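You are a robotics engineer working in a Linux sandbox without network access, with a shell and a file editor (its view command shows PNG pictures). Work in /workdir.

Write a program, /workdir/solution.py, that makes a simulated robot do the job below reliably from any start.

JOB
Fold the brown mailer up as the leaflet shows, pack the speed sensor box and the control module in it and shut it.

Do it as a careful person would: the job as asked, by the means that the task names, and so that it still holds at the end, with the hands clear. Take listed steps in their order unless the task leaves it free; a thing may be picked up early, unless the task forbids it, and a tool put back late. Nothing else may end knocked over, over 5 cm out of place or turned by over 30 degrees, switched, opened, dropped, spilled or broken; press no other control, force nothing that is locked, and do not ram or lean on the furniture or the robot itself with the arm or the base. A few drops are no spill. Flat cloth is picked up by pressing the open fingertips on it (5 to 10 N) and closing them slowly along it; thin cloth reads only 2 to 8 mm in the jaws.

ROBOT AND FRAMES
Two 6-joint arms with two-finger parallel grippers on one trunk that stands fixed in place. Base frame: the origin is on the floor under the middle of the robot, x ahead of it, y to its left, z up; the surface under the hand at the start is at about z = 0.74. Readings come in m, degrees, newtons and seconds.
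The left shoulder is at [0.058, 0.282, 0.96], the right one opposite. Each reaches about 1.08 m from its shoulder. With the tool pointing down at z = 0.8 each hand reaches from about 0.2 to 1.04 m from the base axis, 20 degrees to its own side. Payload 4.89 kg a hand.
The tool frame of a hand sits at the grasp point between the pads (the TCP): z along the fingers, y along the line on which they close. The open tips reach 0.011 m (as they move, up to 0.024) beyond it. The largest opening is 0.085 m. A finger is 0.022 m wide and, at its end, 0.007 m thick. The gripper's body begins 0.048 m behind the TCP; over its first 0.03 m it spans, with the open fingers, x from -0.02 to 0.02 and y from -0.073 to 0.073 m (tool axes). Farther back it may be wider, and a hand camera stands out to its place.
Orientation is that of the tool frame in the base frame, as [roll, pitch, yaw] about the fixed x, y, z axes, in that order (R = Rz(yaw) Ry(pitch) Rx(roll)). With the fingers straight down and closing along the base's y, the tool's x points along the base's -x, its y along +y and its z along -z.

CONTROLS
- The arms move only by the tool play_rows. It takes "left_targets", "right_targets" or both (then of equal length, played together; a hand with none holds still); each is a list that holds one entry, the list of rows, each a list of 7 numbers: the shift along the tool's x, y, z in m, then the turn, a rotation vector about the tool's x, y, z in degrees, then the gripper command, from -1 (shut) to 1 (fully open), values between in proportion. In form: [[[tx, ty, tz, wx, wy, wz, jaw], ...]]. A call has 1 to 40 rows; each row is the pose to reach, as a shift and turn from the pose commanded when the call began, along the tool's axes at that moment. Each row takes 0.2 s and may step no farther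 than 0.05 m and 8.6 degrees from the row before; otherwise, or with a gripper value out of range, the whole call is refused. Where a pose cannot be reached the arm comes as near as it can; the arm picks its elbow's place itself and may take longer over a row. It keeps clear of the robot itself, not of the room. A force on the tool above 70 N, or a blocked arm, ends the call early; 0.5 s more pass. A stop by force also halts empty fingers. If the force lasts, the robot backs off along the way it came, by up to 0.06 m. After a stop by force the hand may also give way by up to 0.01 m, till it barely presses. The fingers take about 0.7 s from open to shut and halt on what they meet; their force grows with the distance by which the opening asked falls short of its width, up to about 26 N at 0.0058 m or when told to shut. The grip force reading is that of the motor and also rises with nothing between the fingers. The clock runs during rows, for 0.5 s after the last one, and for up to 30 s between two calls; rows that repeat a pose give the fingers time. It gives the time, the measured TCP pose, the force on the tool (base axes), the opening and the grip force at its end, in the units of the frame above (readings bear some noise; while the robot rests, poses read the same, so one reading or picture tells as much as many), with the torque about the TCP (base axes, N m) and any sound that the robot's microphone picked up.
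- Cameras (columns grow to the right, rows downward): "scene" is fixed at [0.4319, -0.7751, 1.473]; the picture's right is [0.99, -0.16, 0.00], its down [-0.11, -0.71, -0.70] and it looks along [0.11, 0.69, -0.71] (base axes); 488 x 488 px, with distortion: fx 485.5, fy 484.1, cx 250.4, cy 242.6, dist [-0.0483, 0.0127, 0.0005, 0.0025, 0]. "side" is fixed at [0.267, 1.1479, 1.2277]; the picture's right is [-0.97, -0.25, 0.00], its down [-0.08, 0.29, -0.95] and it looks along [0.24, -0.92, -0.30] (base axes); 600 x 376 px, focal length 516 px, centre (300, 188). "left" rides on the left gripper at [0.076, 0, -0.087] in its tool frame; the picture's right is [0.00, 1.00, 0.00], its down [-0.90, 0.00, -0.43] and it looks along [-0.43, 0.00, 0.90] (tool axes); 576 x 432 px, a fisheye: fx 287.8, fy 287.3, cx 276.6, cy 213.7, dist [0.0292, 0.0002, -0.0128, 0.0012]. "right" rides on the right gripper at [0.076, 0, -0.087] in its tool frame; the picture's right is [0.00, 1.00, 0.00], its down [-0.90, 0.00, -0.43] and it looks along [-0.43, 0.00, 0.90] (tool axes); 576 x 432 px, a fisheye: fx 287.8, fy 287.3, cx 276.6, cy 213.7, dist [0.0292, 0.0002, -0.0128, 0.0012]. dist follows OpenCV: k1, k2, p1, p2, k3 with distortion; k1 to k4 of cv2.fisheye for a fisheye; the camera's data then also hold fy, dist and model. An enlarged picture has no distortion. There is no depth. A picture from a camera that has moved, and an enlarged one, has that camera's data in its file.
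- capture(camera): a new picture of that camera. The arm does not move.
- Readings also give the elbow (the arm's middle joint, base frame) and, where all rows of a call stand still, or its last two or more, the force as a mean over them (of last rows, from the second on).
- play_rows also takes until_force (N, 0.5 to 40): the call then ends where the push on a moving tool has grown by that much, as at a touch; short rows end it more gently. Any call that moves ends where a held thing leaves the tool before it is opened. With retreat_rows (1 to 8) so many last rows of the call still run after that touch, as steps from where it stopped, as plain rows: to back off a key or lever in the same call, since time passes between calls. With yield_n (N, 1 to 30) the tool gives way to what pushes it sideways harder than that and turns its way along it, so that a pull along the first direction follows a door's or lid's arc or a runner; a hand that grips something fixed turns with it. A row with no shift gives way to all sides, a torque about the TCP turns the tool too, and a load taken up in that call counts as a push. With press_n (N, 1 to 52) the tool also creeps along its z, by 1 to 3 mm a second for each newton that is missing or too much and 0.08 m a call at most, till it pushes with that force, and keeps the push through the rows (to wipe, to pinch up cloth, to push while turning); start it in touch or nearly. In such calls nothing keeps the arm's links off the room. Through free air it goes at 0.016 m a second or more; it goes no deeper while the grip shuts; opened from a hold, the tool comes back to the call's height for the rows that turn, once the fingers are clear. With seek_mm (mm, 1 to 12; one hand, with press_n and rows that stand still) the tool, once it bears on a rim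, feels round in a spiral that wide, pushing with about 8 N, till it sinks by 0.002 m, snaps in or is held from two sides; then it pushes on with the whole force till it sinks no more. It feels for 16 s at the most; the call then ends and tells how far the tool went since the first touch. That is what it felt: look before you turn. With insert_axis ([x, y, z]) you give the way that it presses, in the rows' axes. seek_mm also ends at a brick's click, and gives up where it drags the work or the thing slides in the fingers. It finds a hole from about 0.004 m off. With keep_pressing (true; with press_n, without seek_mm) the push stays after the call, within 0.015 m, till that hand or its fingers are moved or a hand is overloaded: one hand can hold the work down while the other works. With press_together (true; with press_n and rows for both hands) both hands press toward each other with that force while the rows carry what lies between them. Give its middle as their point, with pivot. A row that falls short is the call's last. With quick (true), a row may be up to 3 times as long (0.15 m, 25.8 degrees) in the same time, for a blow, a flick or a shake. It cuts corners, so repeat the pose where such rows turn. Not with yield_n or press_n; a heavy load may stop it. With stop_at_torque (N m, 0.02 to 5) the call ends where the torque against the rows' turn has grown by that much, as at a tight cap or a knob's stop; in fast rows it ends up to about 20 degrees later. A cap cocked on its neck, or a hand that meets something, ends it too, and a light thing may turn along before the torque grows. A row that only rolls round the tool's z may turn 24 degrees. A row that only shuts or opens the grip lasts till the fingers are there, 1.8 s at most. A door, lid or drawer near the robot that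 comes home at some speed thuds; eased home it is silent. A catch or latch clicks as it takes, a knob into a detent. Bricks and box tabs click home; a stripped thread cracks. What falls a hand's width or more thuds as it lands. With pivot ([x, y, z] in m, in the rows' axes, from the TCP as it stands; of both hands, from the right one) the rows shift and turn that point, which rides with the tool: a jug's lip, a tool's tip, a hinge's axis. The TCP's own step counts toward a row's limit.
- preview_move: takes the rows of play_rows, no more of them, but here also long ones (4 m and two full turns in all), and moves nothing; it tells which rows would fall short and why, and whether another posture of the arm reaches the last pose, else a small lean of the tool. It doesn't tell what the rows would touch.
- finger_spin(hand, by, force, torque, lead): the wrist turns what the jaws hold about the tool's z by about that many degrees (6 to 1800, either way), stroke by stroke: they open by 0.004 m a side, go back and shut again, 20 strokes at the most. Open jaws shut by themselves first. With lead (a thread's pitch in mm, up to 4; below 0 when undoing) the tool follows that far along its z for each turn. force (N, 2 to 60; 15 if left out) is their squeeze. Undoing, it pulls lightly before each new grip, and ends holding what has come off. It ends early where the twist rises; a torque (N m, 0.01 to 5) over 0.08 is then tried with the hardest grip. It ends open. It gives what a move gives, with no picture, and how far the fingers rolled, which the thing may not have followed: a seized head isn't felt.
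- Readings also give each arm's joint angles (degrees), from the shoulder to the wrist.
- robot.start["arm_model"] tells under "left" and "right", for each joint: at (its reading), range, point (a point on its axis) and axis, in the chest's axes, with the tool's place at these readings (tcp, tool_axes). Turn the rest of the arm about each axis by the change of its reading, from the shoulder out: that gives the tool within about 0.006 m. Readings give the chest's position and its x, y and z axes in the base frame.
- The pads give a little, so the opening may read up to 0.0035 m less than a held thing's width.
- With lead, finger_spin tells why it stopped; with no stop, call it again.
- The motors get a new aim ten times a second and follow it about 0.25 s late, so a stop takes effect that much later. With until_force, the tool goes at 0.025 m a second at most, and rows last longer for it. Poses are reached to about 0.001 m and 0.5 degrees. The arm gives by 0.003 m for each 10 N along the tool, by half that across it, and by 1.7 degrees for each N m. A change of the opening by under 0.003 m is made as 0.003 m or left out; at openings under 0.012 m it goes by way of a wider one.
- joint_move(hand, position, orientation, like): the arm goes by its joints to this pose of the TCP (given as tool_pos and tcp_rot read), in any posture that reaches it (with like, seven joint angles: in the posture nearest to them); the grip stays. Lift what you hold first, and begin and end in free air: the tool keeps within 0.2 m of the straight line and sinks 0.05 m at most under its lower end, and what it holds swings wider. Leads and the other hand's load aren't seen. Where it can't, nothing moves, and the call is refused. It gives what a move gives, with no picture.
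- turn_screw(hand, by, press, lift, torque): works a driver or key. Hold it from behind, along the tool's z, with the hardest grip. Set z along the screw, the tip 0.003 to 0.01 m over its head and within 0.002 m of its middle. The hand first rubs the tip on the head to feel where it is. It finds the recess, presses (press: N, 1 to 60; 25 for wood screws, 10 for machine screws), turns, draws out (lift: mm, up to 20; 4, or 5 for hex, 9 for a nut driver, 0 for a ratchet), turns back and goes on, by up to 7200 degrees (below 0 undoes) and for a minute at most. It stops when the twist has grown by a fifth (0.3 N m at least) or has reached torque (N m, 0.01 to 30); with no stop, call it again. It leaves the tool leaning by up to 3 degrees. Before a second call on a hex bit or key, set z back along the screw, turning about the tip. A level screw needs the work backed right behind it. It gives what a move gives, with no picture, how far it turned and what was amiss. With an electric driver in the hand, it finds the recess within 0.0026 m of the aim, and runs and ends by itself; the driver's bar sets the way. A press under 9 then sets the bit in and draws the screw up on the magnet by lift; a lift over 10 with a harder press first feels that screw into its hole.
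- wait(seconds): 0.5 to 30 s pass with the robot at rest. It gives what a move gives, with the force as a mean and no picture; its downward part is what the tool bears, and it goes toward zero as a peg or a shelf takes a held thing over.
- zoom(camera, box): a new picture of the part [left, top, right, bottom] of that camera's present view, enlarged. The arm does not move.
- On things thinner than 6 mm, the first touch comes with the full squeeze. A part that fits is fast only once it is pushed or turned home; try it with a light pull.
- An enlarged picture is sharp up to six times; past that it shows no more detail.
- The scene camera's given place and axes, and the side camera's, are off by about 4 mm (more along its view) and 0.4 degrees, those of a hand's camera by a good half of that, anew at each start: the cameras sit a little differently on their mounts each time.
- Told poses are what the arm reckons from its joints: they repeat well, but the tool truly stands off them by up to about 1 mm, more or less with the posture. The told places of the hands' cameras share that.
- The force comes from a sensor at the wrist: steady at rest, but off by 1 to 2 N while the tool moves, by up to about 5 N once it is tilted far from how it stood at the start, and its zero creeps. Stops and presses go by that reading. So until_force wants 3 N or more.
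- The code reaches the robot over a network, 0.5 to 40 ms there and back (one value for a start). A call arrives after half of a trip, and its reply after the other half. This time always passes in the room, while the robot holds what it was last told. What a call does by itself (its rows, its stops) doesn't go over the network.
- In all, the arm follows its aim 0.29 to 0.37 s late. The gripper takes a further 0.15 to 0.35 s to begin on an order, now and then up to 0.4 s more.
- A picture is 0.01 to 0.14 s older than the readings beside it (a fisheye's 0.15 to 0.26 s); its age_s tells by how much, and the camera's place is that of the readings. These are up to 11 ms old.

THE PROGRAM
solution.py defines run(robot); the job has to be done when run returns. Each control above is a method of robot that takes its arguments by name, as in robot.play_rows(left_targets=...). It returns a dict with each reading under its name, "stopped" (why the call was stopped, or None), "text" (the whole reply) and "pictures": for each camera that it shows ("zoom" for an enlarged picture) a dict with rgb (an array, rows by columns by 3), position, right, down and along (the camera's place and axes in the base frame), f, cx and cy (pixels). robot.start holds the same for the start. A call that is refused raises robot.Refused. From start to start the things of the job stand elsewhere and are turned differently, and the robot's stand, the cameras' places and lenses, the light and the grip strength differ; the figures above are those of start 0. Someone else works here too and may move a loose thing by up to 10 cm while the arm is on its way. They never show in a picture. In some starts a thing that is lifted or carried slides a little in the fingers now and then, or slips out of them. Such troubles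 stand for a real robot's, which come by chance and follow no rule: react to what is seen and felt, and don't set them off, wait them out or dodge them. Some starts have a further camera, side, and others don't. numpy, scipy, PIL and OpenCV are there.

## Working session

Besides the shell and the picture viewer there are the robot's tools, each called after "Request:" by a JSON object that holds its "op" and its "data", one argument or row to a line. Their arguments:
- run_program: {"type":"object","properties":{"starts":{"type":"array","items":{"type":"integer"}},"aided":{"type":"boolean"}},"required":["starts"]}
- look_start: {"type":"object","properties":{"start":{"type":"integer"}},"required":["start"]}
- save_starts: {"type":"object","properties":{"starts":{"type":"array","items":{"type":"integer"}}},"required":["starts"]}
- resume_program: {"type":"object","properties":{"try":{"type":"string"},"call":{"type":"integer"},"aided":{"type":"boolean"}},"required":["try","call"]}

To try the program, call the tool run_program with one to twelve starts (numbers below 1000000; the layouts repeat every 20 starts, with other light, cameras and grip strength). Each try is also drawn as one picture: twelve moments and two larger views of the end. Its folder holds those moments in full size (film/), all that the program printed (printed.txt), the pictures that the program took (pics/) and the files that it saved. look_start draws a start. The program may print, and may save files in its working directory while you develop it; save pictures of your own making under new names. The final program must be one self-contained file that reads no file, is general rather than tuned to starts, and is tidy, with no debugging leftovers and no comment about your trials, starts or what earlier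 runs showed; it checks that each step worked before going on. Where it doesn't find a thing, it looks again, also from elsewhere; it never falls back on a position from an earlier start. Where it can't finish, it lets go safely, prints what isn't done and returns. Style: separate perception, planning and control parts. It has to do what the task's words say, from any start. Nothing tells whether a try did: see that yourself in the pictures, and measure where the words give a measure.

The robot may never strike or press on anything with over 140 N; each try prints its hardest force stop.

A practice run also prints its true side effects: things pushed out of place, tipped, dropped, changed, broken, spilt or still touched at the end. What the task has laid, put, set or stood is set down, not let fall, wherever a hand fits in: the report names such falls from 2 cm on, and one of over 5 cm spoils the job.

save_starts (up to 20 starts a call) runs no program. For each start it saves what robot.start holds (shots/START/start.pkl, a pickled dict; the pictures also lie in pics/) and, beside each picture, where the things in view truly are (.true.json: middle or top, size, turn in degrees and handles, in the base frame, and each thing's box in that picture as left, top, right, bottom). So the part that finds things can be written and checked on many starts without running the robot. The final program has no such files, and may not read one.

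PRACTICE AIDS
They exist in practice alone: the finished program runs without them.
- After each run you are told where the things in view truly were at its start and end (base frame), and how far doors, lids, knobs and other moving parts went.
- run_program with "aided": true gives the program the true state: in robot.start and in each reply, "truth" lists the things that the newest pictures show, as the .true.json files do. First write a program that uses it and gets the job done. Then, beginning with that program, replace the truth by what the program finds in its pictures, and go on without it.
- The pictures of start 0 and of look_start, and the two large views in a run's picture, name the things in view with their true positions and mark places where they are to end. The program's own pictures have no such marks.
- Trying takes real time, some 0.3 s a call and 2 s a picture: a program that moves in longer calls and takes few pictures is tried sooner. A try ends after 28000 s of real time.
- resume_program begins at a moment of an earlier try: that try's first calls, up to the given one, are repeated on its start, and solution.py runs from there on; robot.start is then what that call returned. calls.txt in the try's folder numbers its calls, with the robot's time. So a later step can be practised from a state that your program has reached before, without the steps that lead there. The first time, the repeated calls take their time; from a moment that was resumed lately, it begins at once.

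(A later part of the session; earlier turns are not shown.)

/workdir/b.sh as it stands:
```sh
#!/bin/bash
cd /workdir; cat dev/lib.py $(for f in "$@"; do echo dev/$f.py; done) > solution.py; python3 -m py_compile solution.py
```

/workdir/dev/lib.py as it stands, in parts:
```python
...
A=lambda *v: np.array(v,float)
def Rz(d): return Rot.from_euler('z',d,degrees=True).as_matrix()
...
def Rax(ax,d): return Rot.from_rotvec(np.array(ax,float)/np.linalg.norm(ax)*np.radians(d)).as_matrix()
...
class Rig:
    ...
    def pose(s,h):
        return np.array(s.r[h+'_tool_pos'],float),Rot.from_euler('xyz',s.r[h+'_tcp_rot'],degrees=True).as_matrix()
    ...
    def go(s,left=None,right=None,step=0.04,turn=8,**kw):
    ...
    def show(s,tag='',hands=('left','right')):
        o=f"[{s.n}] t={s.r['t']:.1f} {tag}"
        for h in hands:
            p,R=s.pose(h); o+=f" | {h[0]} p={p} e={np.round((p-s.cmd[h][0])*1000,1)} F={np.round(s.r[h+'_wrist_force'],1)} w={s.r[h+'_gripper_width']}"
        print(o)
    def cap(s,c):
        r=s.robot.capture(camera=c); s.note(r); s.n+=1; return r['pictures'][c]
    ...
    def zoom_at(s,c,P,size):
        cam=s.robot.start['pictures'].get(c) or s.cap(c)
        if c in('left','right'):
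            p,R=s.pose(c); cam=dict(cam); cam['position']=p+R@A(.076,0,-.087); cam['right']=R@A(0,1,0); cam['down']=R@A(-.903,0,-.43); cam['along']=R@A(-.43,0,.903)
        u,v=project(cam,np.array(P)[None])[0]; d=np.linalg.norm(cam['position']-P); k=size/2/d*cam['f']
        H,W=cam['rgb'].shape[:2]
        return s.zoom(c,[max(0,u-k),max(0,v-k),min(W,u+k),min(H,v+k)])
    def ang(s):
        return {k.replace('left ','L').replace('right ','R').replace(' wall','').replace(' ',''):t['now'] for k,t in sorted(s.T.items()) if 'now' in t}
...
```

View /workdir/v/a.png

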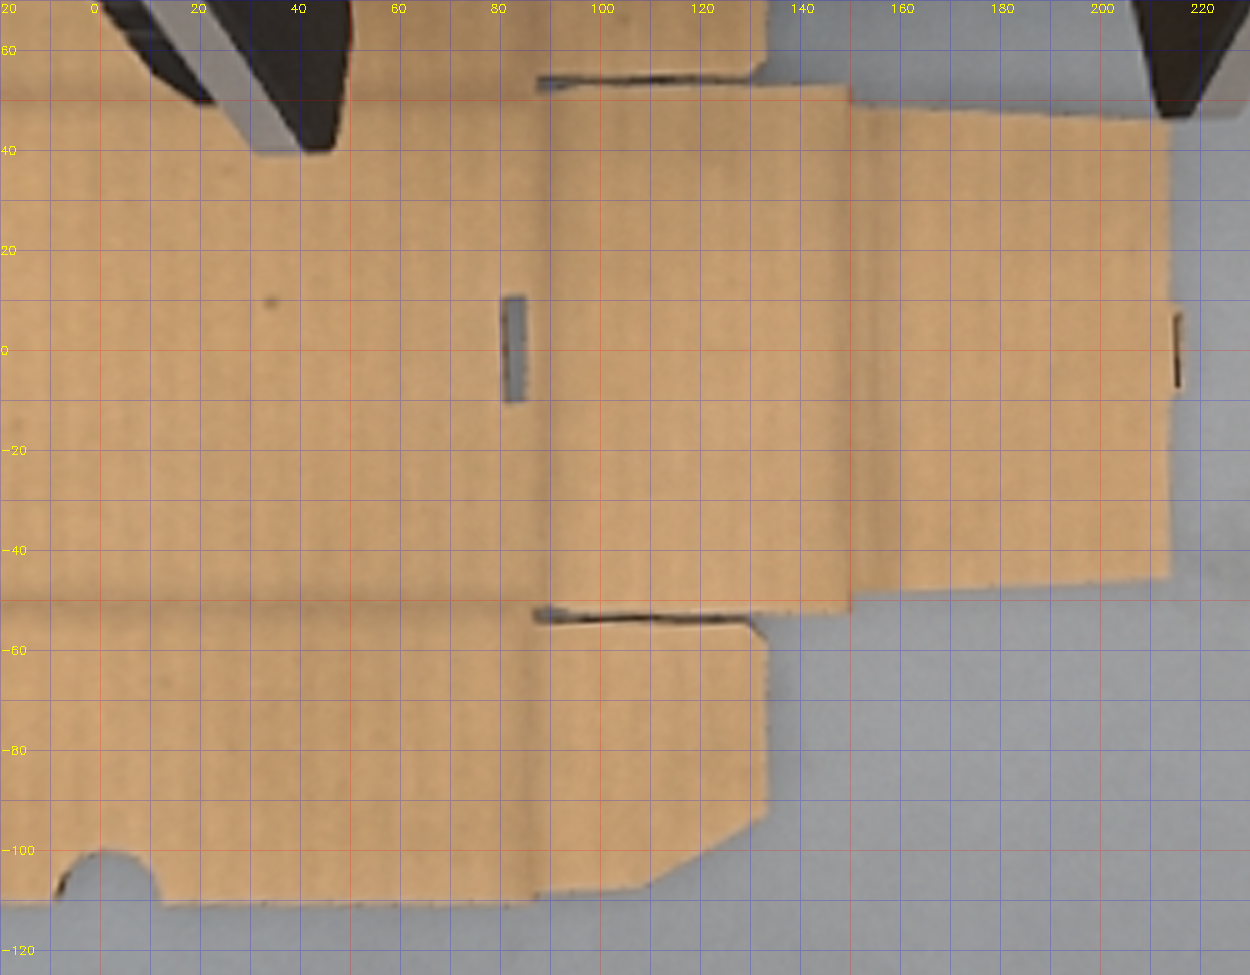

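View /workdir/v/b.png

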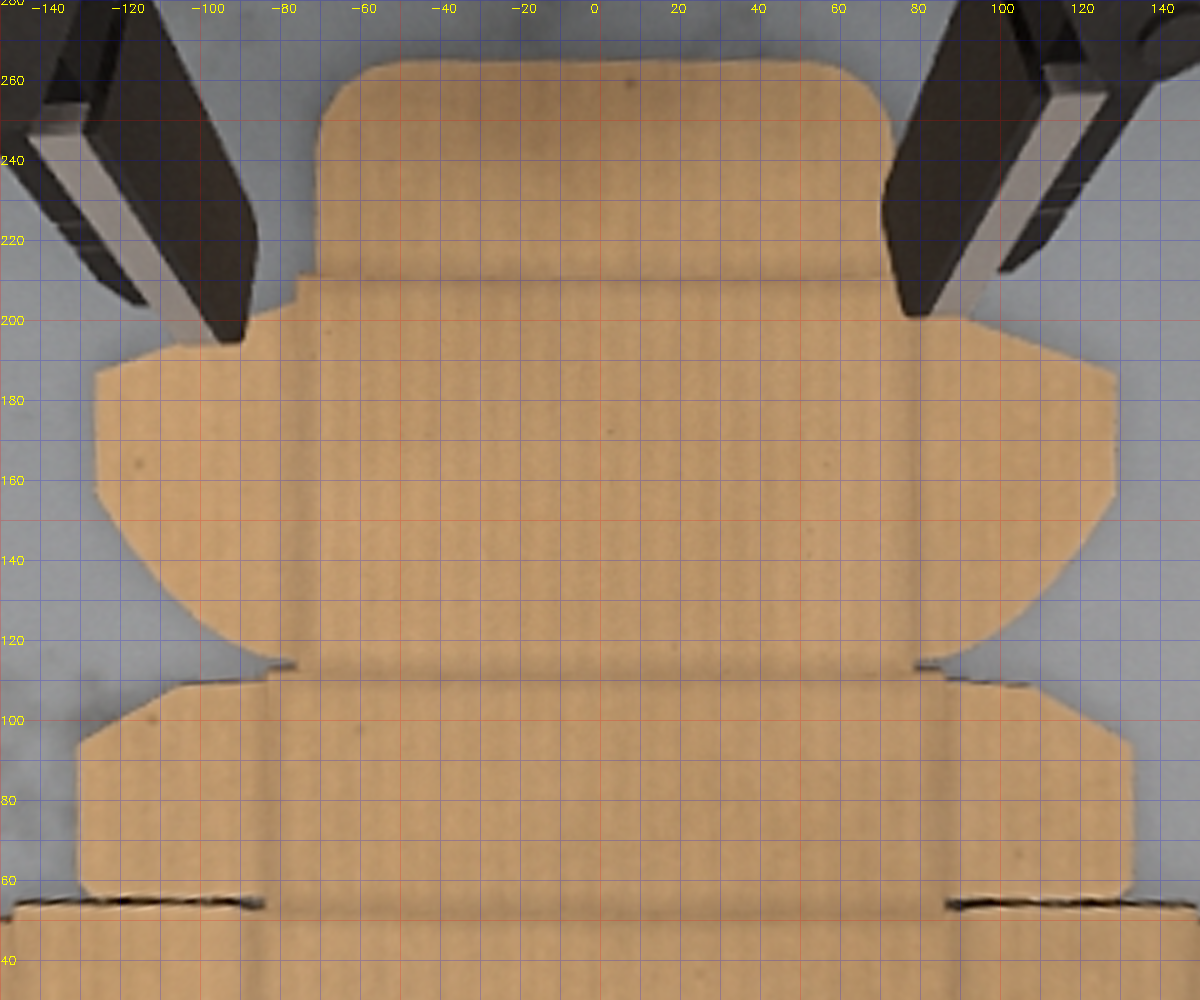

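```bash
cd /workdir; cat >> dev/lib.py <<'E'
def unit(v): v=np.array(v,float); return v/np.linalg.norm(v)
def orient(z,x):
    z=unit(z); x=np.array(x,float); x=unit(x-z*(x@z)); return np.column_stack([x,np.cross(z,x),z])
def ext(w): return 0.011+np.sqrt(0.0571**2-(w/2-0.005)**2)-0.0431
def corners(R,w):
    return np.array([R@A(a*.011,b*(w/2+c),ext(w)) for a in(-1,1) for b in(-1,1) for c in(0,.007)])
def tcp_for(tip,R,w=0.):
    """TCP such that the tip middle is over tip[:2] and the lowest corner at tip[2]"""
    p=np.array(tip,float)-R@A(0,0,ext(w)); p[2]=tip[2]-corners(R,w)[:,2].min(); return p
cs=lambda d:np.cos(np.radians(d)); sn=lambda d:np.sin(np.radians(d))
class Frame:
    def __init__(s,o,yaw): s.o=np.array(o,float); s.R=Rz(yaw); s.yaw=yaw
    def __call__(s,u,v,z): return s.o+s.R@A(u,v,z)
    def d(s,u,v,z): return s.R@A(u,v,z)
    def inv(s,p): return s.R.T@(np.array(p)-s.o)
def tframe(g):
    m=g.T['brown mailer']; return Frame([m['centre'][0],m['centre'][1],0.74],m['yaw'])
E
cat > dev/e2.py <<'E'
def run(robot):
    g=Rig(robot)
    M=Frame([.510,.0108,.74],-92.3)
    RL=orient(M.d(sn(35),0,-cs(35)),M.d(-1,0,0)); RR=orient(M.d(0,0,-1),M.d(0,-1,0))
    g.go(left=[(tcp_for(M(-.06,.02,.06),RL),RL,0.)],right=[(tcp_for(M(.045,-.13,.1),RR),RR,0.)])
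    g.go(left=[(tcp_for(M(-.06,.02,.008),RL),RL,0.)],right=[(tcp_for(M(.045,-.13,.006),RR),RR,0.)]); g.show()
    g.go(right=[(tcp_for(M(.045,-.13,-.006),RR),)],until_force=4,step=.002); g.show('touch')
    p,R=g.pose('right'); Fz=g.r['right_wrist_force'][2]; z0=p[2]+Fz*.0003; print('z0',z0)
    g.go(left=[(None,)]*10,press_n=25,keep_pressing=True); g.show('press'); print(g.r['text'][:200])
    p[2]=z0+.0008
    g.go(right=[(p,)]);g.show()
    g.go(right=[(p+M.d(0,.02,0),)],until_force=5,step=.002);g.show('edge')
    p,R=g.pose('right'); print(M.inv(p))
    L=.0595
    def arc(a,pre=.001): return p+M.d(0,L*(1-cs(a))+pre,L*sn(a))
    for a0,a1 in[(0,10),(10,30),(30,60)]:
        g.go(right=[(arc(a),) for a in np.arange(a0+2,a1+1,2)]); g.show(a1); g.cap('side'); print(g.ang().get('front'))
    g.zoom_at('side',M(0,-.05,.03),.3)
E
./b.sh e2
```

```text
(no output)
```

Request:
{"op": "run_program", "data": {
  "starts": [0],
  "aided": true
}}

```text
start 0: the program ran to its end; ended at 20 s after 13 calls; force stops 0; side effects: wj mailer is still touched; picture: runs/004_start0/film.png
truly, at the start (base frame, m): brown mailer middle [0.51, 0.011, 0.741], turned -92.0 degrees; speed sensor box middle [0.476, 0.281, 0.749], turned -130.0 degrees; brown mailer inside top [0.514, 0.01, 0.743], turned -92.0 degrees; control module middle [0.516, -0.385, 0.749], turned 117.0 degrees; brown mailer left inner wall middle [0.517, 0.195, 0.741], turned to -0.0 degrees (shut 90.0, open 0.0); brown mailer left wall top middle [0.516, 0.162, 0.741], turned to -0.0 degrees (shut 90.0, open 0.0); brown mailer left back ear middle [0.594, 0.115, 0.741], turned to 0.0 degrees (shut 90.0, open 0.0); brown mailer left outer wall middle [0.515, 0.129, 0.741], turned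 to -0.0 degrees (shut 90.0, open 0.0); brown mailer left lid wing middle [0.675, 0.103, 0.741], turned to 0.0 degrees (shut 90.0, open 0.0); brown mailer left front ear middle [0.434, 0.121, 0.741], turned to -0.0 degrees (shut 90.0, open 0.0); brown mailer right inner wall middle [0.502, -0.174, 0.741], turned to -0.0 degrees (shut 90.0, open 0.0); brown mailer back wall middle [0.591, 0.007, 0.741], turned to -0.0 degrees (shut 90.0, open 0.0); brown mailer lid middle [0.671, 0.004, 0.741], turned to -0.0 degrees (shut 90.0, open 0.0); brown mailer right wall top middle [0.504, -0.141, 0.741], turned to -0.0 degrees (shut 90.0, open 0.0); brown mailer tuck flap middle [0.747, 0.001, 0.741], turned to -0.0 degrees (shut 90.0, open 0.0); brown mailer right back ear middle [0.585, -0.1, 0.741], turned to 0.0 degrees (shut 90.0, open 0.0)
truly, at the end (base frame, m): brown mailer middle [0.513, 0.006, 0.741], turned -92.0 degrees; speed sensor box middle [0.476, 0.281, 0.749], turned -130.0 degrees; brown mailer inside top [0.517, 0.006, 0.743], turned -92.0 degrees; control module middle [0.516, -0.385, 0.749], turned 117.0 degrees; brown mailer left outer wall middle [0.516, 0.125, 0.742], turned to 0.0 degrees (shut 90.0, open 0.0); brown mailer left back ear middle [0.596, 0.111, 0.742], turned to 0.0 degrees (shut 90.0, open 0.0); brown mailer front wall middle [0.431, 0.008, 0.742], turned to 0.0 degrees (shut 90.0, open 0.0); brown mailer left wall top middle [0.517, 0.158, 0.742], turned to -0.0 degrees (shut 90.0, open 0.0); brown mailer back wall middle [0.594, 0.004, 0.741], turned to 0.0 degrees (shut 90.0, open 0.0); brown mailer right front ear middle [0.43, -0.099, 0.742], turned to 0.0 degrees (shut 90.0, open 0.0); brown mailer left front ear middle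 [0.436, 0.116, 0.742], turned to 0.0 degrees (shut 90.0, open 0.0); brown mailer left inner wall middle [0.518, 0.19, 0.742], turned to -0.0 degrees (shut 90.0, open 0.0); brown mailer right outer wall middle [0.509, -0.112, 0.742], turned to -0.0 degrees (shut 90.0, open 0.0); brown mailer left lid wing middle [0.677, 0.101, 0.742], turned to 0.0 degrees (shut 90.0, open 0.0); brown mailer lid middle [0.674, 0.002, 0.742], turned to -0.0 degrees (shut 90.0, open 0.0); brown mailer right wall top middle [0.508, -0.146, 0.742], turned to 0.0 degrees (shut 90.0, open 0.0)
truly, parts that move: brown mailer left inner wall turns from 90 (shut) to 0 (open) degrees: -0 at the start, -0 to -0 on the way, -0 at the end; brown mailer left wall top turns from 90 (shut) to 0 (open) degrees: -0 at the start, -0 to -0 on the way, -0 at the end; brown mailer left back ear turns from 90 (shut) to 0 (open) degrees: 0 at the start, 0 to 0 on the way, 0 at the end; brown mailer left outer wall turns from 90 (shut) to 0 (open) degrees: -0 at the start, -0 to -0 on the way, 0 at the end; brown mailer left lid wing turns from 90 (shut) to 0 (open) degrees: 0 at the start, 0 to 0 on the way, 0 at the end; brown mailer left front ear turns from 90 (shut) to 0 (open) degrees: -0 at the start, -0 to -0 on the way, 0 at the end; brown mailer right inner wall turns from 90 (shut) to 0 (open) degrees: -0 at the start, -0 to -0 on the way, -0 at the end; brown mailer back wall turns from 90 (shut) to 0 (open) degrees: -0 at the start, -0 to -0 on the way, 0 at the end
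[2] t=4.5  | l p=[0.5324 0.0849 0.7742] e=[-0.6  0.7 -0.4] F=[-0.1  0.7 -0.6] w=0.0 | r p=[ 0.3786 -0.0285  0.7705] e=[ 0.3  0.4 -0.3] F=[0.  0.  0.4] w=0.0
STOP stopped in row 6 (right hand): the force on the tool changed by as much as was asked; the commanded pose now lies on the row's line, as far along as the tool got
[3] t=6.2 touch | l p=[0.5324 0.0849 0.7745] e=[-0.6  0.7 -0.1] F=[-0.1  0.4 -0.4] w=0.0 | r p=[ 0.3788 -0.0287  0.7638] e=[0. 0. 0.] F=[-0.2  0.2  0.5] w=0.0
z0 0.76395
[4] t=8.8 press | l p=[0.5338 0.0765 0.768 ] e=[0. 0. 0.] F=[-3.9  8.6 24.5] w=0.0 | r p=[ 0.3785 -0.0286  0.764 ] e=[-0.3  0.1  0.2] F=[-0.5  0.  -0.1] w=0.0
t: 8.8
left_tool_pos: [0.5338, 0.0765, 0.768]
left_tcp_rot: [179.5, 34.8, 87.6]
left_wrist_force: [-3.9, 8.6, 24.5]
left_mean force: [-2.68, 7.29, 17.6]
left_still pressing with: 25
left_ft_torque: [-
[5] t=9.7  | l p=[0.5338 0.0765 0.768 ] e=[0. 0. 0.] F=[-4.1  8.6 24.6] w=0.0 | r p=[ 0.3783 -0.0283  0.7652] e=[-0.5  0.4  0.4] F=[-0.2  0.   0.3] w=0.0
STOP stopped in row 8 (right hand): the force on the tool changed by as much as was asked; the commanded pose now lies on the row's line, as far along as the tool got
[6] t=11.8 edge | l p=[0.5343 0.076  0.768 ] e=[ 0.5 -0.5  0. ] F=[-0.4  7.3 23.7] w=0.0 | r p=[ 0.3882 -0.0298  0.7648] e=[0. 0. 0.] F=[-0.7  0.   0.2] w=0.0
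[ 0.0455 -0.1201  0.0248]
[7] t=13.4 10 | l p=[0.5343 0.0757 0.7677] e=[ 0.5 -0.8 -0.3] F=[-0.4  7.5 23.6] w=0.0 | r p=[ 0.3907 -0.0292  0.775 ] e=[ 0.6  0.7 -0.1] F=[-0.3  0.1 -0.3] w=0.0
0.0
[9] t=16.1 30 | l p=[0.5343 0.0757 0.7677] e=[ 0.5 -0.8 -0.3] F=[-0.6  7.3 24.1] w=0.0 | r p=[ 0.3976 -0.0302  0.795 ] e=[ 0.4 -0.   0.5] F=[-0.3  0.3 -0.2] w=0.0
0.0
[11] t=19.7 60 | l p=[0.5343 0.0756 0.7677] e=[ 0.5 -0.9 -0.3] F=[-0.3  6.8 23.9] w=0.0 | r p=[ 0.4188 -0.0306  0.816 ] e=[-0.1  0.4 -0.3] F=[-1.2  0.1  0.3] w=0.0
0.0
```

```bash
cd /workdir; cat > dev/e2.py <<'E'
def run(robot):
    g=Rig(robot)
    M=Frame([.510,.0108,.74],-92.3)
    RL=orient(M.d(sn(35),0,-cs(35)),M.d(-1,0,0)); RR=orient(M.d(0,0,-1),M.d(0,-1,0))
    g.go(left=[(tcp_for(M(-.06,.02,.06),RL),RL,0.)],right=[(tcp_for(M(.045,-.13,.1),RR),RR,0.)])
    g.go(left=[(tcp_for(M(-.06,.02,.008),RL),RL,0.)],right=[(tcp_for(M(.045,-.13,.004),RR),RR,0.)])
    for z in(.002,0,-.002,-.005):
        g.go(left=[(tcp_for(M(-.06,.02,z),RL),)],right=[(tcp_for(M(.045,-.13,max(z,-.002)),RR),)]); g.show(z)
    z0=.0002
    for v in(-.125,-.122,-.121,-.120,-.119):
        g.go(right=[(tcp_for(M(.045,v,z0),RR),)]); g.show(v,['right'])
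    p=g.cmd['right'][0]
    L=.0595
    def arc(a,pre=.0): return p+M.d(0,L*(1-cs(a))+pre,L*sn(a))
    for a0,a1 in[(0,4),(4,10),(10,20),(20,30),(30,60)]:
        g.go(right=[(arc(a),) for a in np.arange(a0+2,a1+1,2)]); g.show(a1,['right']); 
    g.zoom_at('side',M(0,-.05,.03),.3);print(g.ang().get('front'))
E
./b.sh e2
```

```text
(no output)
```

Request:
{"op": "run_program", "data": {
  "starts": [0],
  "aided": true
}}

```text
start 0: the program ran to its end; ended at 21 s after 17 calls; force stops 0; side effects: wj mailer is still touched; picture: runs/005_start0/film.png
truly, at the start (base frame, m): brown mailer middle [0.51, 0.011, 0.741], turned -92.0 degrees; speed sensor box middle [0.476, 0.281, 0.749], turned -130.0 degrees; brown mailer inside top [0.514, 0.01, 0.743], turned -92.0 degrees; control module middle [0.516, -0.385, 0.749], turned 117.0 degrees; brown mailer left inner wall middle [0.517, 0.195, 0.741], turned to -0.0 degrees (shut 90.0, open 0.0); brown mailer left wall top middle [0.516, 0.162, 0.741], turned to -0.0 degrees (shut 90.0, open 0.0); brown mailer left back ear middle [0.594, 0.115, 0.741], turned to 0.0 degrees (shut 90.0, open 0.0); brown mailer left outer wall middle [0.515, 0.129, 0.741], turned to -0.0 degrees (shut 90.0, open 0.0); brown mailer left lid wing middle [0.675, 0.103, 0.741], turned to 0.0 degrees (shut 90.0, open 0.0); brown mailer left front ear middle [0.434, 0.121, 0.741], turned to -0.0 degrees (shut 90.0, open 0.0); brown mailer right inner wall middle [0.502, -0.174, 0.741], turned to -0.0 degrees (shut 90.0, open 0.0); brown mailer back wall middle [0.591, 0.007, 0.741], turned to -0.0 degrees (shut 90.0, open 0.0); brown mailer lid middle [0.671, 0.004, 0.741], turned to -0.0 degrees (shut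 90.0, open 0.0); brown mailer right wall top middle [0.504, -0.141, 0.741], turned to -0.0 degrees (shut 90.0, open 0.0); brown mailer tuck flap middle [0.747, 0.001, 0.741], turned to -0.0 degrees (shut 90.0, open 0.0); brown mailer right back ear middle [0.585, -0.1, 0.741], turned to 0.0 degrees (shut 90.0, open 0.0)
truly, at the end (base frame, m): brown mailer middle [0.512, 0.01, 0.741], turned -91.0 degrees; speed sensor box middle [0.476, 0.281, 0.749], turned -130.0 degrees; brown mailer inside top [0.516, 0.01, 0.743], turned -91.0 degrees; control module middle [0.516, -0.385, 0.749], turned 117.0 degrees; brown mailer left outer wall middle [0.515, 0.129, 0.742], turned to 0.0 degrees (shut 90.0, open 0.0); brown mailer left back ear middle [0.594, 0.116, 0.742], turned to 0.0 degrees (shut 90.0, open 0.0); brown mailer left wall top middle [0.515, 0.162, 0.742], turned to -0.0 degrees (shut 90.0, open 0.0); brown mailer front wall middle [0.431, 0.012, 0.742], turned to 0.3 degrees (shut 90.0, open 0.0); brown mailer right front ear middle [0.43, -0.095, 0.742], turned to 0.0 degrees (shut 90.0, open 0.0); brown mailer back wall middle [0.594, 0.008, 0.741], turned to 0.0 degrees (shut 90.0, open 0.0); brown mailer left front ear middle [0.434, 0.12, 0.742], turned to 0.0 degrees (shut 90.0, open 0.0); brown mailer left inner wall middle [0.516, 0.195, 0.742], turned to -0.0 degrees (shut 90.0, open 0.0); brown mailer right outer wall middle [0.509, -0.108, 0.742], turned to -0.0 degrees (shut 90.0, open 0.0); brown mailer left lid wing middle [0.676, 0.106, 0.742], turned to 0.0 degrees (shut 90.0, open 0.0); brown mailer right wall top middle [0.509, -0.142, 0.741], turned to 0.0 degrees (shut 90.0, open 0.0); brown mailer lid middle [0.673, 0.007, 0.741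], turned to -0.0 degrees (shut 90.0, open 0.0)
truly, parts that move: brown mailer left inner wall turns from 90 (shut) to 0 (open) degrees: -0 at the start, -0 to -0 on the way, -0 at the end; brown mailer left wall top turns from 90 (shut) to 0 (open) degrees: -0 at the start, -0 to -0 on the way, -0 at the end; brown mailer left back ear turns from 90 (shut) to 0 (open) degrees: 0 at the start, 0 to 0 on the way, 0 at the end; brown mailer left outer wall turns from 90 (shut) to 0 (open) degrees: -0 at the start, -0 to -0 on the way, 0 at the end; brown mailer left lid wing turns from 90 (shut) to 0 (open) degrees: 0 at the start, 0 to 0 on the way, 0 at the end; brown mailer left front ear turns from 90 (shut) to 0 (open) degrees: -0 at the start, -0 to -0 on the way, 0 at the end; brown mailer right inner wall turns from 90 (shut) to 0 (open) degrees: -0 at the start, -0 to -0 on the way, -0 at the end; brown mailer back wall turns from 90 (shut) to 0 (open) degrees: -0 at the start, -0 to -0 on the way, 0 at the end
[3] t=5.4 0.002 | l p=[0.5331 0.0842 0.7686] e=[ 0.1  0.  -0. ] F=[-0.6  0.2  0.3] w=0.0 | r p=[ 0.3789 -0.0286  0.7664] e=[ 0.6  0.3 -0.4] F=[-0.4  0.2  0.1] w=0.0
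[4] t=6.2 0 | l p=[0.533  0.0843 0.7684] e=[0.  0.1 1.8] F=[-1.2  0.2  4.5] w=0.0 | r p=[ 0.379  -0.0286  0.7644] e=[ 0.7  0.3 -0.4] F=[-0.5  0.3  0.2] w=0.0
[5] t=7.0 -0.002 | l p=[0.533  0.0843 0.7682] e=[0.  0.1 3.6] F=[-2.2  0.1 10.4] w=0.0 | r p=[ 0.3788 -0.0286  0.7639] e=[0.5 0.3 1.1] F=[-0.3 -0.3  3.4] w=0.0
[6] t=7.9 -0.005 | l p=[0.5329 0.0843 0.768 ] e=[-0.1  0.1  6.4] F=[-3.5 -0.3 15.5] w=0.0 | r p=[ 0.3788 -0.0286  0.7639] e=[0.5 0.3 1.1] F=[ 0.  -0.3  3.1] w=0.0
[7] t=8.7 -0.125 | r p=[ 0.3834 -0.0295  0.7649] e=[ 0.1 -0.4 -0.1] F=[-0.4 -0.3  0.3] w=0.0
[8] t=9.6 -0.122 | r p=[ 0.3857 -0.0292  0.765 ] e=[-0.6  0.1  0. ] F=[-2.7  0.1  0.2] w=0.0
[9] t=10.4 -0.121 | r p=[ 0.3872 -0.0296  0.7653] e=[-0.1 -0.3  0.3] F=[-2.7 -0.3  0.7] w=0.0
[10] t=11.2 -0.12 | r p=[ 0.3873 -0.0297  0.7653] e=[-1.  -0.4  0.3] F=[-2.7 -0.4  0.2] w=0.0
[11] t=12.1 -0.119 | r p=[ 0.3884 -0.0291  0.7651] e=[-0.9  0.3  0.1] F=[-3.6 -0.6  0. ] w=0.0
[12] t=13.1 4 | r p=[ 0.3896 -0.0296  0.7693] e=[ 0.2 -0.2  0.2] F=[-0.2  0.4 -0.4] w=0.0
[13] t=14.3 10 | r p=[ 0.3899 -0.0296  0.7755] e=[-0.3 -0.2  0.2] F=[-0.1  0.2 -0.6] w=0.0
[14] t=16.0 20 | r p=[ 0.3928 -0.0298  0.7856] e=[-0.1 -0.3  0.3] F=[-0.6  0.  -0.2] w=0.0
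[15] t=17.6 30 | r p=[ 0.3972 -0.0295  0.7951] e=[-0.1  0.2  0.4] F=[-0.5 -0.4 -0.3] w=0.0
[16] t=21.3 60 | r p=[ 0.4195 -0.0306  0.8169] e=[ 0.5 -0.   0.4] F=[-1.   0.  -0.5] w=0.0
0.3
```

```bash
cd /workdir; cat > dev/e2.py <<'E'
def run(robot):
    g=Rig(robot)
    M=Frame([.510,.0108,.74],-92.3)
    RL=orient(M.d(sn(35),0,-cs(35)),M.d(-1,0,0)); RR=orient(M.d(0,0,-1),M.d(0,-1,0)); w=.06
    g.go(left=[(tcp_for(M(-.04,.0,.06),RL,w),RL,w)],right=[(tcp_for(M(.035,-.13,.1),RR),RR,0.)])
    g.go(left=[(tcp_for(M(-.04,.0,.008),RL,w),RL,w)],right=[(tcp_for(M(.035,-.13,.004),RR),RR,0.)])
    for z in(0,-.01):
        g.go(left=[(tcp_for(M(-.04,.0,z),RL,w),)],right=[(tcp_for(M(.035,-.13,max(z,-.001)),RR),)]); g.show(z)
    z0=-.0002
    for v in(-.125,-.121,-.119,-.117):
        g.go(right=[(tcp_for(M(.035,v,z0),RR),)]); g.show(v,['right'])
    p=g.cmd['right'][0]
    L=.0595
    def arc(a,pre=.0): return p+M.d(0,L*(1-cs(a))+pre,L*sn(a))
    for a0,a1 in[(0,2),(2,4),(4,10),(10,20),(20,30),(30,60)]:
        g.go(right=[(arc(a),) for a in np.arange(a0+2,a1+1,2)]); g.show(a1,['right']); 
    g.zoom_at('side',M(0,-.05,.03),.3);print(g.ang().get('front'))
E
./b.sh e2
```

```text
(no output)
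```

Request:
{"op": "run_program", "data": {
  "starts": [0],
  "aided": true
}}

```text
start 0: the program ran to its end; ended at 21 s after 15 calls; force stops 0; side effects: wj mailer is still touched; picture: runs/006_start0/film.png
truly, at the start (base frame, m): brown mailer middle [0.51, 0.011, 0.741], turned -92.0 degrees; speed sensor box middle [0.476, 0.281, 0.749], turned -130.0 degrees; brown mailer inside top [0.514, 0.01, 0.743], turned -92.0 degrees; control module middle [0.516, -0.385, 0.749], turned 117.0 degrees; brown mailer left inner wall middle [0.517, 0.195, 0.741], turned to -0.0 degrees (shut 90.0, open 0.0); brown mailer left wall top middle [0.516, 0.162, 0.741], turned to -0.0 degrees (shut 90.0, open 0.0); brown mailer left back ear middle [0.594, 0.115, 0.741], turned to 0.0 degrees (shut 90.0, open 0.0); brown mailer left outer wall middle [0.515, 0.129, 0.741], turned to -0.0 degrees (shut 90.0, open 0.0); brown mailer left lid wing middle [0.675, 0.103, 0.741], turned to 0.0 degrees (shut 90.0, open 0.0); brown mailer left front ear middle [0.434, 0.121, 0.741], turned to -0.0 degrees (shut 90.0, open 0.0); brown mailer right inner wall middle [0.502, -0.174, 0.741], turned to -0.0 degrees (shut 90.0, open 0.0); brown mailer back wall middle [0.591, 0.007, 0.741], turned to -0.0 degrees (shut 90.0, open 0.0); brown mailer lid middle [0.671, 0.004, 0.741], turned to -0.0 degrees (shut 90.0, open 0.0); brown mailer right wall top middle [0.504, -0.141, 0.741], turned to -0.0 degrees (shut 90.0, open 0.0); brown mailer tuck flap middle [0.747, 0.001, 0.741], turned to -0.0 degrees (shut 90.0, open 0.0); brown mailer right back ear middle [0.585, -0.1, 0.741], turned to 0.0 degrees (shut 90.0, open 0.0)
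truly, at the end (base frame, m): brown mailer middle [0.512, 0.011, 0.741], turned -91.0 degrees; speed sensor box middle [0.476, 0.281, 0.749], turned -130.0 degrees; brown mailer inside top [0.516, 0.011, 0.743], turned -91.0 degrees; control module middle [0.516, -0.385, 0.749], turned 117.0 degrees; brown mailer left outer wall middle [0.515, 0.13, 0.742], turned to 0.0 degrees (shut 90.0, open 0.0); brown mailer front wall middle [0.431, 0.013, 0.742], turned to 0.1 degrees (shut 90.0, open 0.0); brown mailer back wall middle [0.594, 0.009, 0.742], turned to 0.0 degrees (shut 90.0, open 0.0); brown mailer left front ear middle [0.435, 0.121, 0.742], turned to 0.0 degrees (shut 90.0, open 0.0); brown mailer left back ear middle [0.595, 0.117, 0.742], turned to 0.0 degrees (shut 90.0, open 0.0); brown mailer left wall top middle [0.516, 0.163, 0.742], turned to -0.0 degrees (shut 90.0, open 0.0); brown mailer right front ear middle [0.429, -0.094, 0.742], turned to 0.0 degrees (shut 90.0, open 0.0); brown mailer left inner wall middle [0.517, 0.195, 0.742], turned to -0.0 degrees (shut 90.0, open 0.0); brown mailer right outer wall middle [0.509, -0.107, 0.742], turned to 0.0 degrees (shut 90.0, open 0.0); brown mailer right wall top middle [0.508, -0.141, 0.742], turned to -0.0 degrees (shut 90.0, open 0.0); brown mailer left lid wing middle [0.676, 0.106, 0.742], turned to 0.0 degrees (shut 90.0, open 0.0); brown mailer lid middle [0.674, 0.007, 0.742], turned to -0.0 degrees (shut 90.0, open 0.0)
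truly, parts that move: brown mailer left inner wall turns from 90 (shut) to 0 (open) degrees: -0 at the start, -0 to -0 on the way, -0 at the end; brown mailer left wall top turns from 90 (shut) to 0 (open) degrees: -0 at the start, -0 to -0 on the way, -0 at the end; brown mailer left back ear turns from 90 (shut) to 0 (open) degrees: 0 at the start, 0 to 0 on the way, 0 at the end; brown mailer left outer wall turns from 90 (shut) to 0 (open) degrees: -0 at the start, -0 to -0 on the way, 0 at the end; brown mailer left lid wing turns from 90 (shut) to 0 (open) degrees: 0 at the start, 0 to 0 on the way, 0 at the end; brown mailer left front ear turns from 90 (shut) to 0 (open) degrees: -0 at the start, -0 to -0 on the way, 0 at the end; brown mailer right inner wall turns from 90 (shut) to 0 (open) degrees: -0 at the start, -0 to -0 on the way, -0 at the end; brown mailer back wall turns from 90 (shut) to 0 (open) degrees: -0 at the start, -0 to -0 on the way, 0 at the end
[3] t=6.1 0 | l p=[0.5124 0.0621 0.7643] e=[0.4 0.3 2.2] F=[-0.7 -0.4  6.3] w=0.0597 | r p=[ 0.3788 -0.0188  0.7648] e=[0.1 0.2 0. ] F=[ 0.1 -0.1  0.4] w=0.0
[4] t=7.9 -0.01 | l p=[0.5127 0.0618 0.763 ] e=[ 0.7  0.  10.9] F=[-3.4 -0.3 30.2] w=0.0623 | r p=[ 0.3784 -0.0189  0.764 ] e=[-0.3  0.1  0.2] F=[0.  0.1 0.5] w=0.0
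[5] t=8.7 -0.125 | r p=[ 0.3838 -0.0189  0.7643] e=[ 0.1  0.3 -0.3] F=[-0.5 -0.2  0.3] w=0.0
[6] t=9.5 -0.121 | r p=[ 0.3861 -0.0196  0.7646] e=[-1.6 -0.3  0. ] F=[-4.   0.9  0.6] w=0.0
[7] t=10.4 -0.119 | r p=[ 0.3875 -0.0196  0.7645] e=[-2.2 -0.2 -0.1] F=[-8.5 -0.9  1.6] w=0.0
[8] t=11.2 -0.117 | r p=[ 0.3884 -0.0197  0.7646] e=[-3.3 -0.2  0. ] F=[-10.3  -0.8   1.7] w=0.0
[9] t=12.1 2 | r p=[ 0.3887 -0.02    0.766 ] e=[-3.  -0.5 -0.7] F=[-8.6 -1.  -0.4] w=0.0
[10] t=12.9 4 | r p=[ 0.3889 -0.0199  0.7681] e=[-2.9 -0.4 -0.6] F=[-8.3 -1.2 -1. ] w=0.0
[11] t=14.1 10 | r p=[ 0.3926 -0.0197  0.775 ] e=[ 0.  -0.2  0.1] F=[-0.2 -0.2 -0.2] w=0.0
[12] t=15.9 20 | r p=[ 0.3952 -0.0196  0.7849] e=[-0.1  0.  -0. ] F=[-0.4  0.  -0.5] w=0.0
[13] t=17.6 30 | r p=[ 0.3994 -0.0197  0.794 ] e=[-0.3  0.1 -0.3] F=[-0.4 -0.4 -0.3] w=0.0
[14] t=21.2 60 | r p=[ 0.4212 -0.0208  0.816 ] e=[-0.2 -0.1 -0.1] F=[-1.  -0.3 -0.1] w=0.0
0.1
```

```bash
cd /workdir; cat > dev/e2.py <<'E'
def run(robot):
    g=Rig(robot)
    M=Frame([.510,.0108,.74],-92.3)
    RL=orient(M.d(sn(35),0,-cs(35)),M.d(-1,0,0)); RR=orient(M.d(0,0,-1),M.d(0,-1,0)); w=.06
    g.go(left=[(tcp_for(M(-.06,.0,.06),RL,w),RL,w)],right=[(tcp_for(M(.035,-.13,.1),RR),RR,0.)])
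    g.go(left=[(tcp_for(M(-.06,.0,.008),RL,w),RL,w)])
    g.go(left=[(tcp_for(M(-.06,.0,-.013),RL,w),)],step=.005);g.show()
    def trial(name,R,w,u,pre):
        C=corners(R,w); Cl=np.array([M.R.T@c for c in C]); low=Cl[Cl[:,2]<Cl[:,2].min()+.0029]; lead=low[:,1].max()
        def P(v,z): return M(u,v-lead,z-Cl[:,2].min())
        g.go(right=[(P(-.125,.05),R,w),(P(-.12,.004),)]); g.go(right=[(P(-.12,-.0003),),(P(-.111,-.0003),),(P(-.111+pre,-.0003),)],step=.003); g.show(name,['right'])
        L=.0595
        for a in(2,4,7,12,20):
            g.go(right=[(P(-.111+pre+L*(1-cs(a)),-.0003+L*sn(a)),)],step=.002)
            g.zoom_at('right',M(u,-.1,.003),.06)
            print(' ',a,g.ang().get('front'),np.round(g.r['right_wrist_force'],1),np.round(M.inv(g.pose('right')[0])[1:]*1000+A(lead,Cl[:,2].min())*1000,1))
        g.go(right=[(P(-.125,.03),)])
    trial('side',RR,0.,.035,.005)
    trial('pad',orient(M.d(0,sn(8),-cs(8)),M.d(1,0,0)),.085,.035,.005)
    trial('back',orient(M.d(0,sn(8),-cs(8)),M.d(1,0,0)),.0,.035,.005)
E
./b.sh e2
```

```text
(no output)
```

Request:
{"op": "run_program", "data": {
  "starts": [0],
  "aided": true
}}

```text
start 0: the program ran to its end; ended at 41 s after 42 calls; force stops 0; side effects: wj mailer is still touched; picture: runs/007_start0/film.png
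truly, at the start (base frame, m): brown mailer middle [0.51, 0.011, 0.741], turned -92.0 degrees; speed sensor box middle [0.476, 0.281, 0.749], turned -130.0 degrees; brown mailer inside top [0.514, 0.01, 0.743], turned -92.0 degrees; control module middle [0.516, -0.385, 0.749], turned 117.0 degrees; brown mailer left inner wall middle [0.517, 0.195, 0.741], turned to -0.0 degrees (shut 90.0, open 0.0); brown mailer left wall top middle [0.516, 0.162, 0.741], turned to -0.0 degrees (shut 90.0, open 0.0); brown mailer left back ear middle [0.594, 0.115, 0.741], turned to 0.0 degrees (shut 90.0, open 0.0); brown mailer left outer wall middle [0.515, 0.129, 0.741], turned to -0.0 degrees (shut 90.0, open 0.0); brown mailer left lid wing middle [0.675, 0.103, 0.741], turned to 0.0 degrees (shut 90.0, open 0.0); brown mailer left front ear middle [0.434, 0.121, 0.741], turned to -0.0 degrees (shut 90.0, open 0.0); brown mailer right inner wall middle [0.502, -0.174, 0.741], turned to -0.0 degrees (shut 90.0, open 0.0); brown mailer back wall middle [0.591, 0.007, 0.741], turned to -0.0 degrees (shut 90.0, open 0.0); brown mailer lid middle [0.671, 0.004, 0.741], turned to -0.0 degrees (shut 90.0, open 0.0); brown mailer right wall top middle [0.504, -0.141, 0.741], turned to -0.0 degrees (shut 90.0, open 0.0); brown mailer tuck flap middle [0.747, 0.001, 0.741], turned to -0.0 degrees (shut 90.0, open 0.0); brown mailer right back ear middle [0.585, -0.1, 0.741], turned to 0.0 degrees (shut 90.0, open 0.0)
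truly, at the end (base frame, m): brown mailer middle [0.512, 0.011, 0.741], turned -91.0 degrees; speed sensor box middle [0.476, 0.281, 0.749], turned -130.0 degrees; brown mailer inside top [0.516, 0.011, 0.743], turned -91.0 degrees; control module middle [0.516, -0.385, 0.749], turned 117.0 degrees; brown mailer left outer wall middle [0.515, 0.13, 0.742], turned to 0.0 degrees (shut 90.0, open 0.0); brown mailer left wall top middle [0.516, 0.163, 0.742], turned to -0.0 degrees (shut 90.0, open 0.0); brown mailer front wall middle [0.431, 0.013, 0.742], turned to 0.0 degrees (shut 90.0, open 0.0); brown mailer left back ear middle [0.595, 0.116, 0.742], turned to 0.0 degrees (shut 90.0, open 0.0); brown mailer left front ear middle [0.435, 0.121, 0.742], turned to 0.0 degrees (shut 90.0, open 0.0); brown mailer right front ear middle [0.429, -0.094, 0.742], turned to 0.0 degrees (shut 90.0, open 0.0); brown mailer back wall middle [0.594, 0.009, 0.742], turned to 0.0 degrees (shut 90.0, open 0.0); brown mailer left inner wall middle [0.517, 0.195, 0.742], turned to -0.0 degrees (shut 90.0, open 0.0); brown mailer left lid wing middle [0.676, 0.106, 0.742], turned to 0.0 degrees (shut 90.0, open 0.0); brown mailer right outer wall middle [0.509, -0.107, 0.742], turned to 0.0 degrees (shut 90.0, open 0.0); brown mailer lid middle [0.674, 0.007, 0.742], turned to -0.0 degrees (shut 90.0, open 0.0); brown mailer right wall top middle [0.508, -0.141, 0.742], turned to -0.0 degrees (shut 90.0, open 0.0)
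truly, parts that move: brown mailer left inner wall turns from 90 (shut) to 0 (open) degrees: -0 at the start, -0 to -0 on the way, -0 at the end; brown mailer left wall top turns from 90 (shut) to 0 (open) degrees: -0 at the start, -0 to -0 on the way, -0 at the end; brown mailer left back ear turns from 90 (shut) to 0 (open) degrees: 0 at the start, 0 to 0 on the way, 0 at the end; brown mailer left outer wall turns from 90 (shut) to 0 (open) degrees: -0 at the start, -0 to -0 on the way, 0 at the end; brown mailer left lid wing turns from 90 (shut) to 0 (open) degrees: 0 at the start, 0 to 0 on the way, 0 at the end; brown mailer left front ear turns from 90 (shut) to 0 (open) degrees: -0 at the start, -0 to -0 on the way, 0 at the end; brown mailer right inner wall turns from 90 (shut) to 0 (open) degrees: -0 at the start, -0 to -0 on the way, -0 at the end; brown mailer back wall turns from 90 (shut) to 0 (open) degrees: -0 at the start, -0 to -0 on the way, 0 at the end
[3] t=7.3  | l p=[0.5139 0.0817 0.7628] e=[ 1.  -0.1 13.7] F=[-3.5 -0.1 36.5] w=0.0629 | r p=[ 0.378  -0.0195  0.8647] e=[-0.7 -0.5 -0.1] F=[-0.3 -0.4  0.5] w=0.0
[5] t=10.8 side | r p=[ 0.3881 -0.0203  0.7641] e=[-3.6 -0.8 -0.4] F=[-9.6 -0.8  1. ] w=0.0
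  2 1.1 [-9.4 -0.6 -0.7] [-108.8    0.5]
  4 2.7 [-8.2 -3.4 -1.3] [-109.     2.2]
  7 5.8 [-8.1 -3.7 -1.7] [-108.7    5.5]
  12 10.5 [-9.4 -2.4 -1.9] [-107.7   10.4]
  20 0.0 [-0.3 -0.5 -0.3] [-102.2   20.2]
[18] t=23.4 pad | r p=[ 0.4427 -0.0213  0.7592] e=[-0.5  0.2  1.8] F=[-4.2  0.7  5.1] w=0.0857
  2 0.0 [-0.7  0.2  0.7] [-105.4    2.3]
  4 0.0 [-0.2  0.3 -0.2] [-106.     3.4]
  7 0.0 [-0.4  0.1 -0.2] [-105.9    7. ]
  12 0.0 [-0.6  0.3 -0.1] [-104.9   11.8]
  20 0.0 [-0.5  0.6  0.1] [-102.3   20.1]
[31] t=33.8 back | r p=[ 0.3921 -0.02    0.7659] e=[-0.2 -0.5  0.7] F=[-1.   0.2  0. ] w=0.0
  2 0.0 [-0.7  0.3 -0.3] [-105.8    1.8]
  4 0.0 [-0.5  0.1 -0.4] [-105.6    4.2]
  7 0.0 [-0.1  0.5 -0.7] [-105.4    7. ]
  12 0.0 [-0.5  0.7 -0.7] [-104.4   12.5]
  20 0.0 [-0.5  0.1 -0.4] [-102.5   20.7]
```

```bash
cd /workdir; sed -i 's/^def ext(w): return 0.011+/def ext(w): return 0.0102+/' dev/lib.py; cat > dev/e2.py <<'E'
def run(robot):
    g=Rig(robot)
    M=Frame([.510,.0108,.74],-92.3)
    RL=orient(M.d(sn(40),0,-cs(40)),M.d(-1,0,0)); RR=orient(M.d(0,0,-1),M.d(0,-1,0)); w=.06
    g.go(left=[(tcp_for(M(-.04,.0,.06),RL,w),RL,w)],right=[(tcp_for(M(.02,-.13,.1),RR),RR,0.)])
    g.go(left=[(tcp_for(M(-.04,.0,.008),RL,w),RL,w)])
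    g.go(left=[(tcp_for(M(-.04,.0,-.016),RL,w),)],step=.005);g.show()
    u=.02; pre=.008; L=.0595
    def P(v,z,t=0):
        R=Rax(M.d(-1,0,0),t)@RR
        return (M(u,v,z)-R@A(-.011,0,ext(0)),R,0.)
    g.go(right=[P(-.125,.05),P(-.12,.004)]); g.go(right=[P(-.12,.0003),P(-.111,.0003),P(-.111+pre,.0003)],step=.003); g.show('',['right'])
    pa=0
    for a in(4,8,12,16,20,25,30,40,50,60):
        r=L-pre
        g.go(right=[P(-.0515-r*cs(b),.0003+L*sn(b)-pre*sn(b)*0.5,b*.5) for b in np.arange(pa+1,a+1,1)],step=.002); pa=a
        g.zoom_at('right',M(u,-.0515-L*cs(a),L*sn(a)),.06)
        F=M.R.T@g.r['right_wrist_force']; th=g.ang().get('front')
        print(' ',a,th,np.round(F,1),'rad',round(-F[1]*cs(th)+F[2]*sn(th),1),'tan',round(-F[1]*sn(th)-F[2]*cs(th),1))
    g.go(right=[P(-.125,.07,20)],step=.004);g.zoom_at('right',M(u,-.08,.02),.1);print(g.ang().get('front'))
E
./b.sh e2
```

```text
(no output)
```

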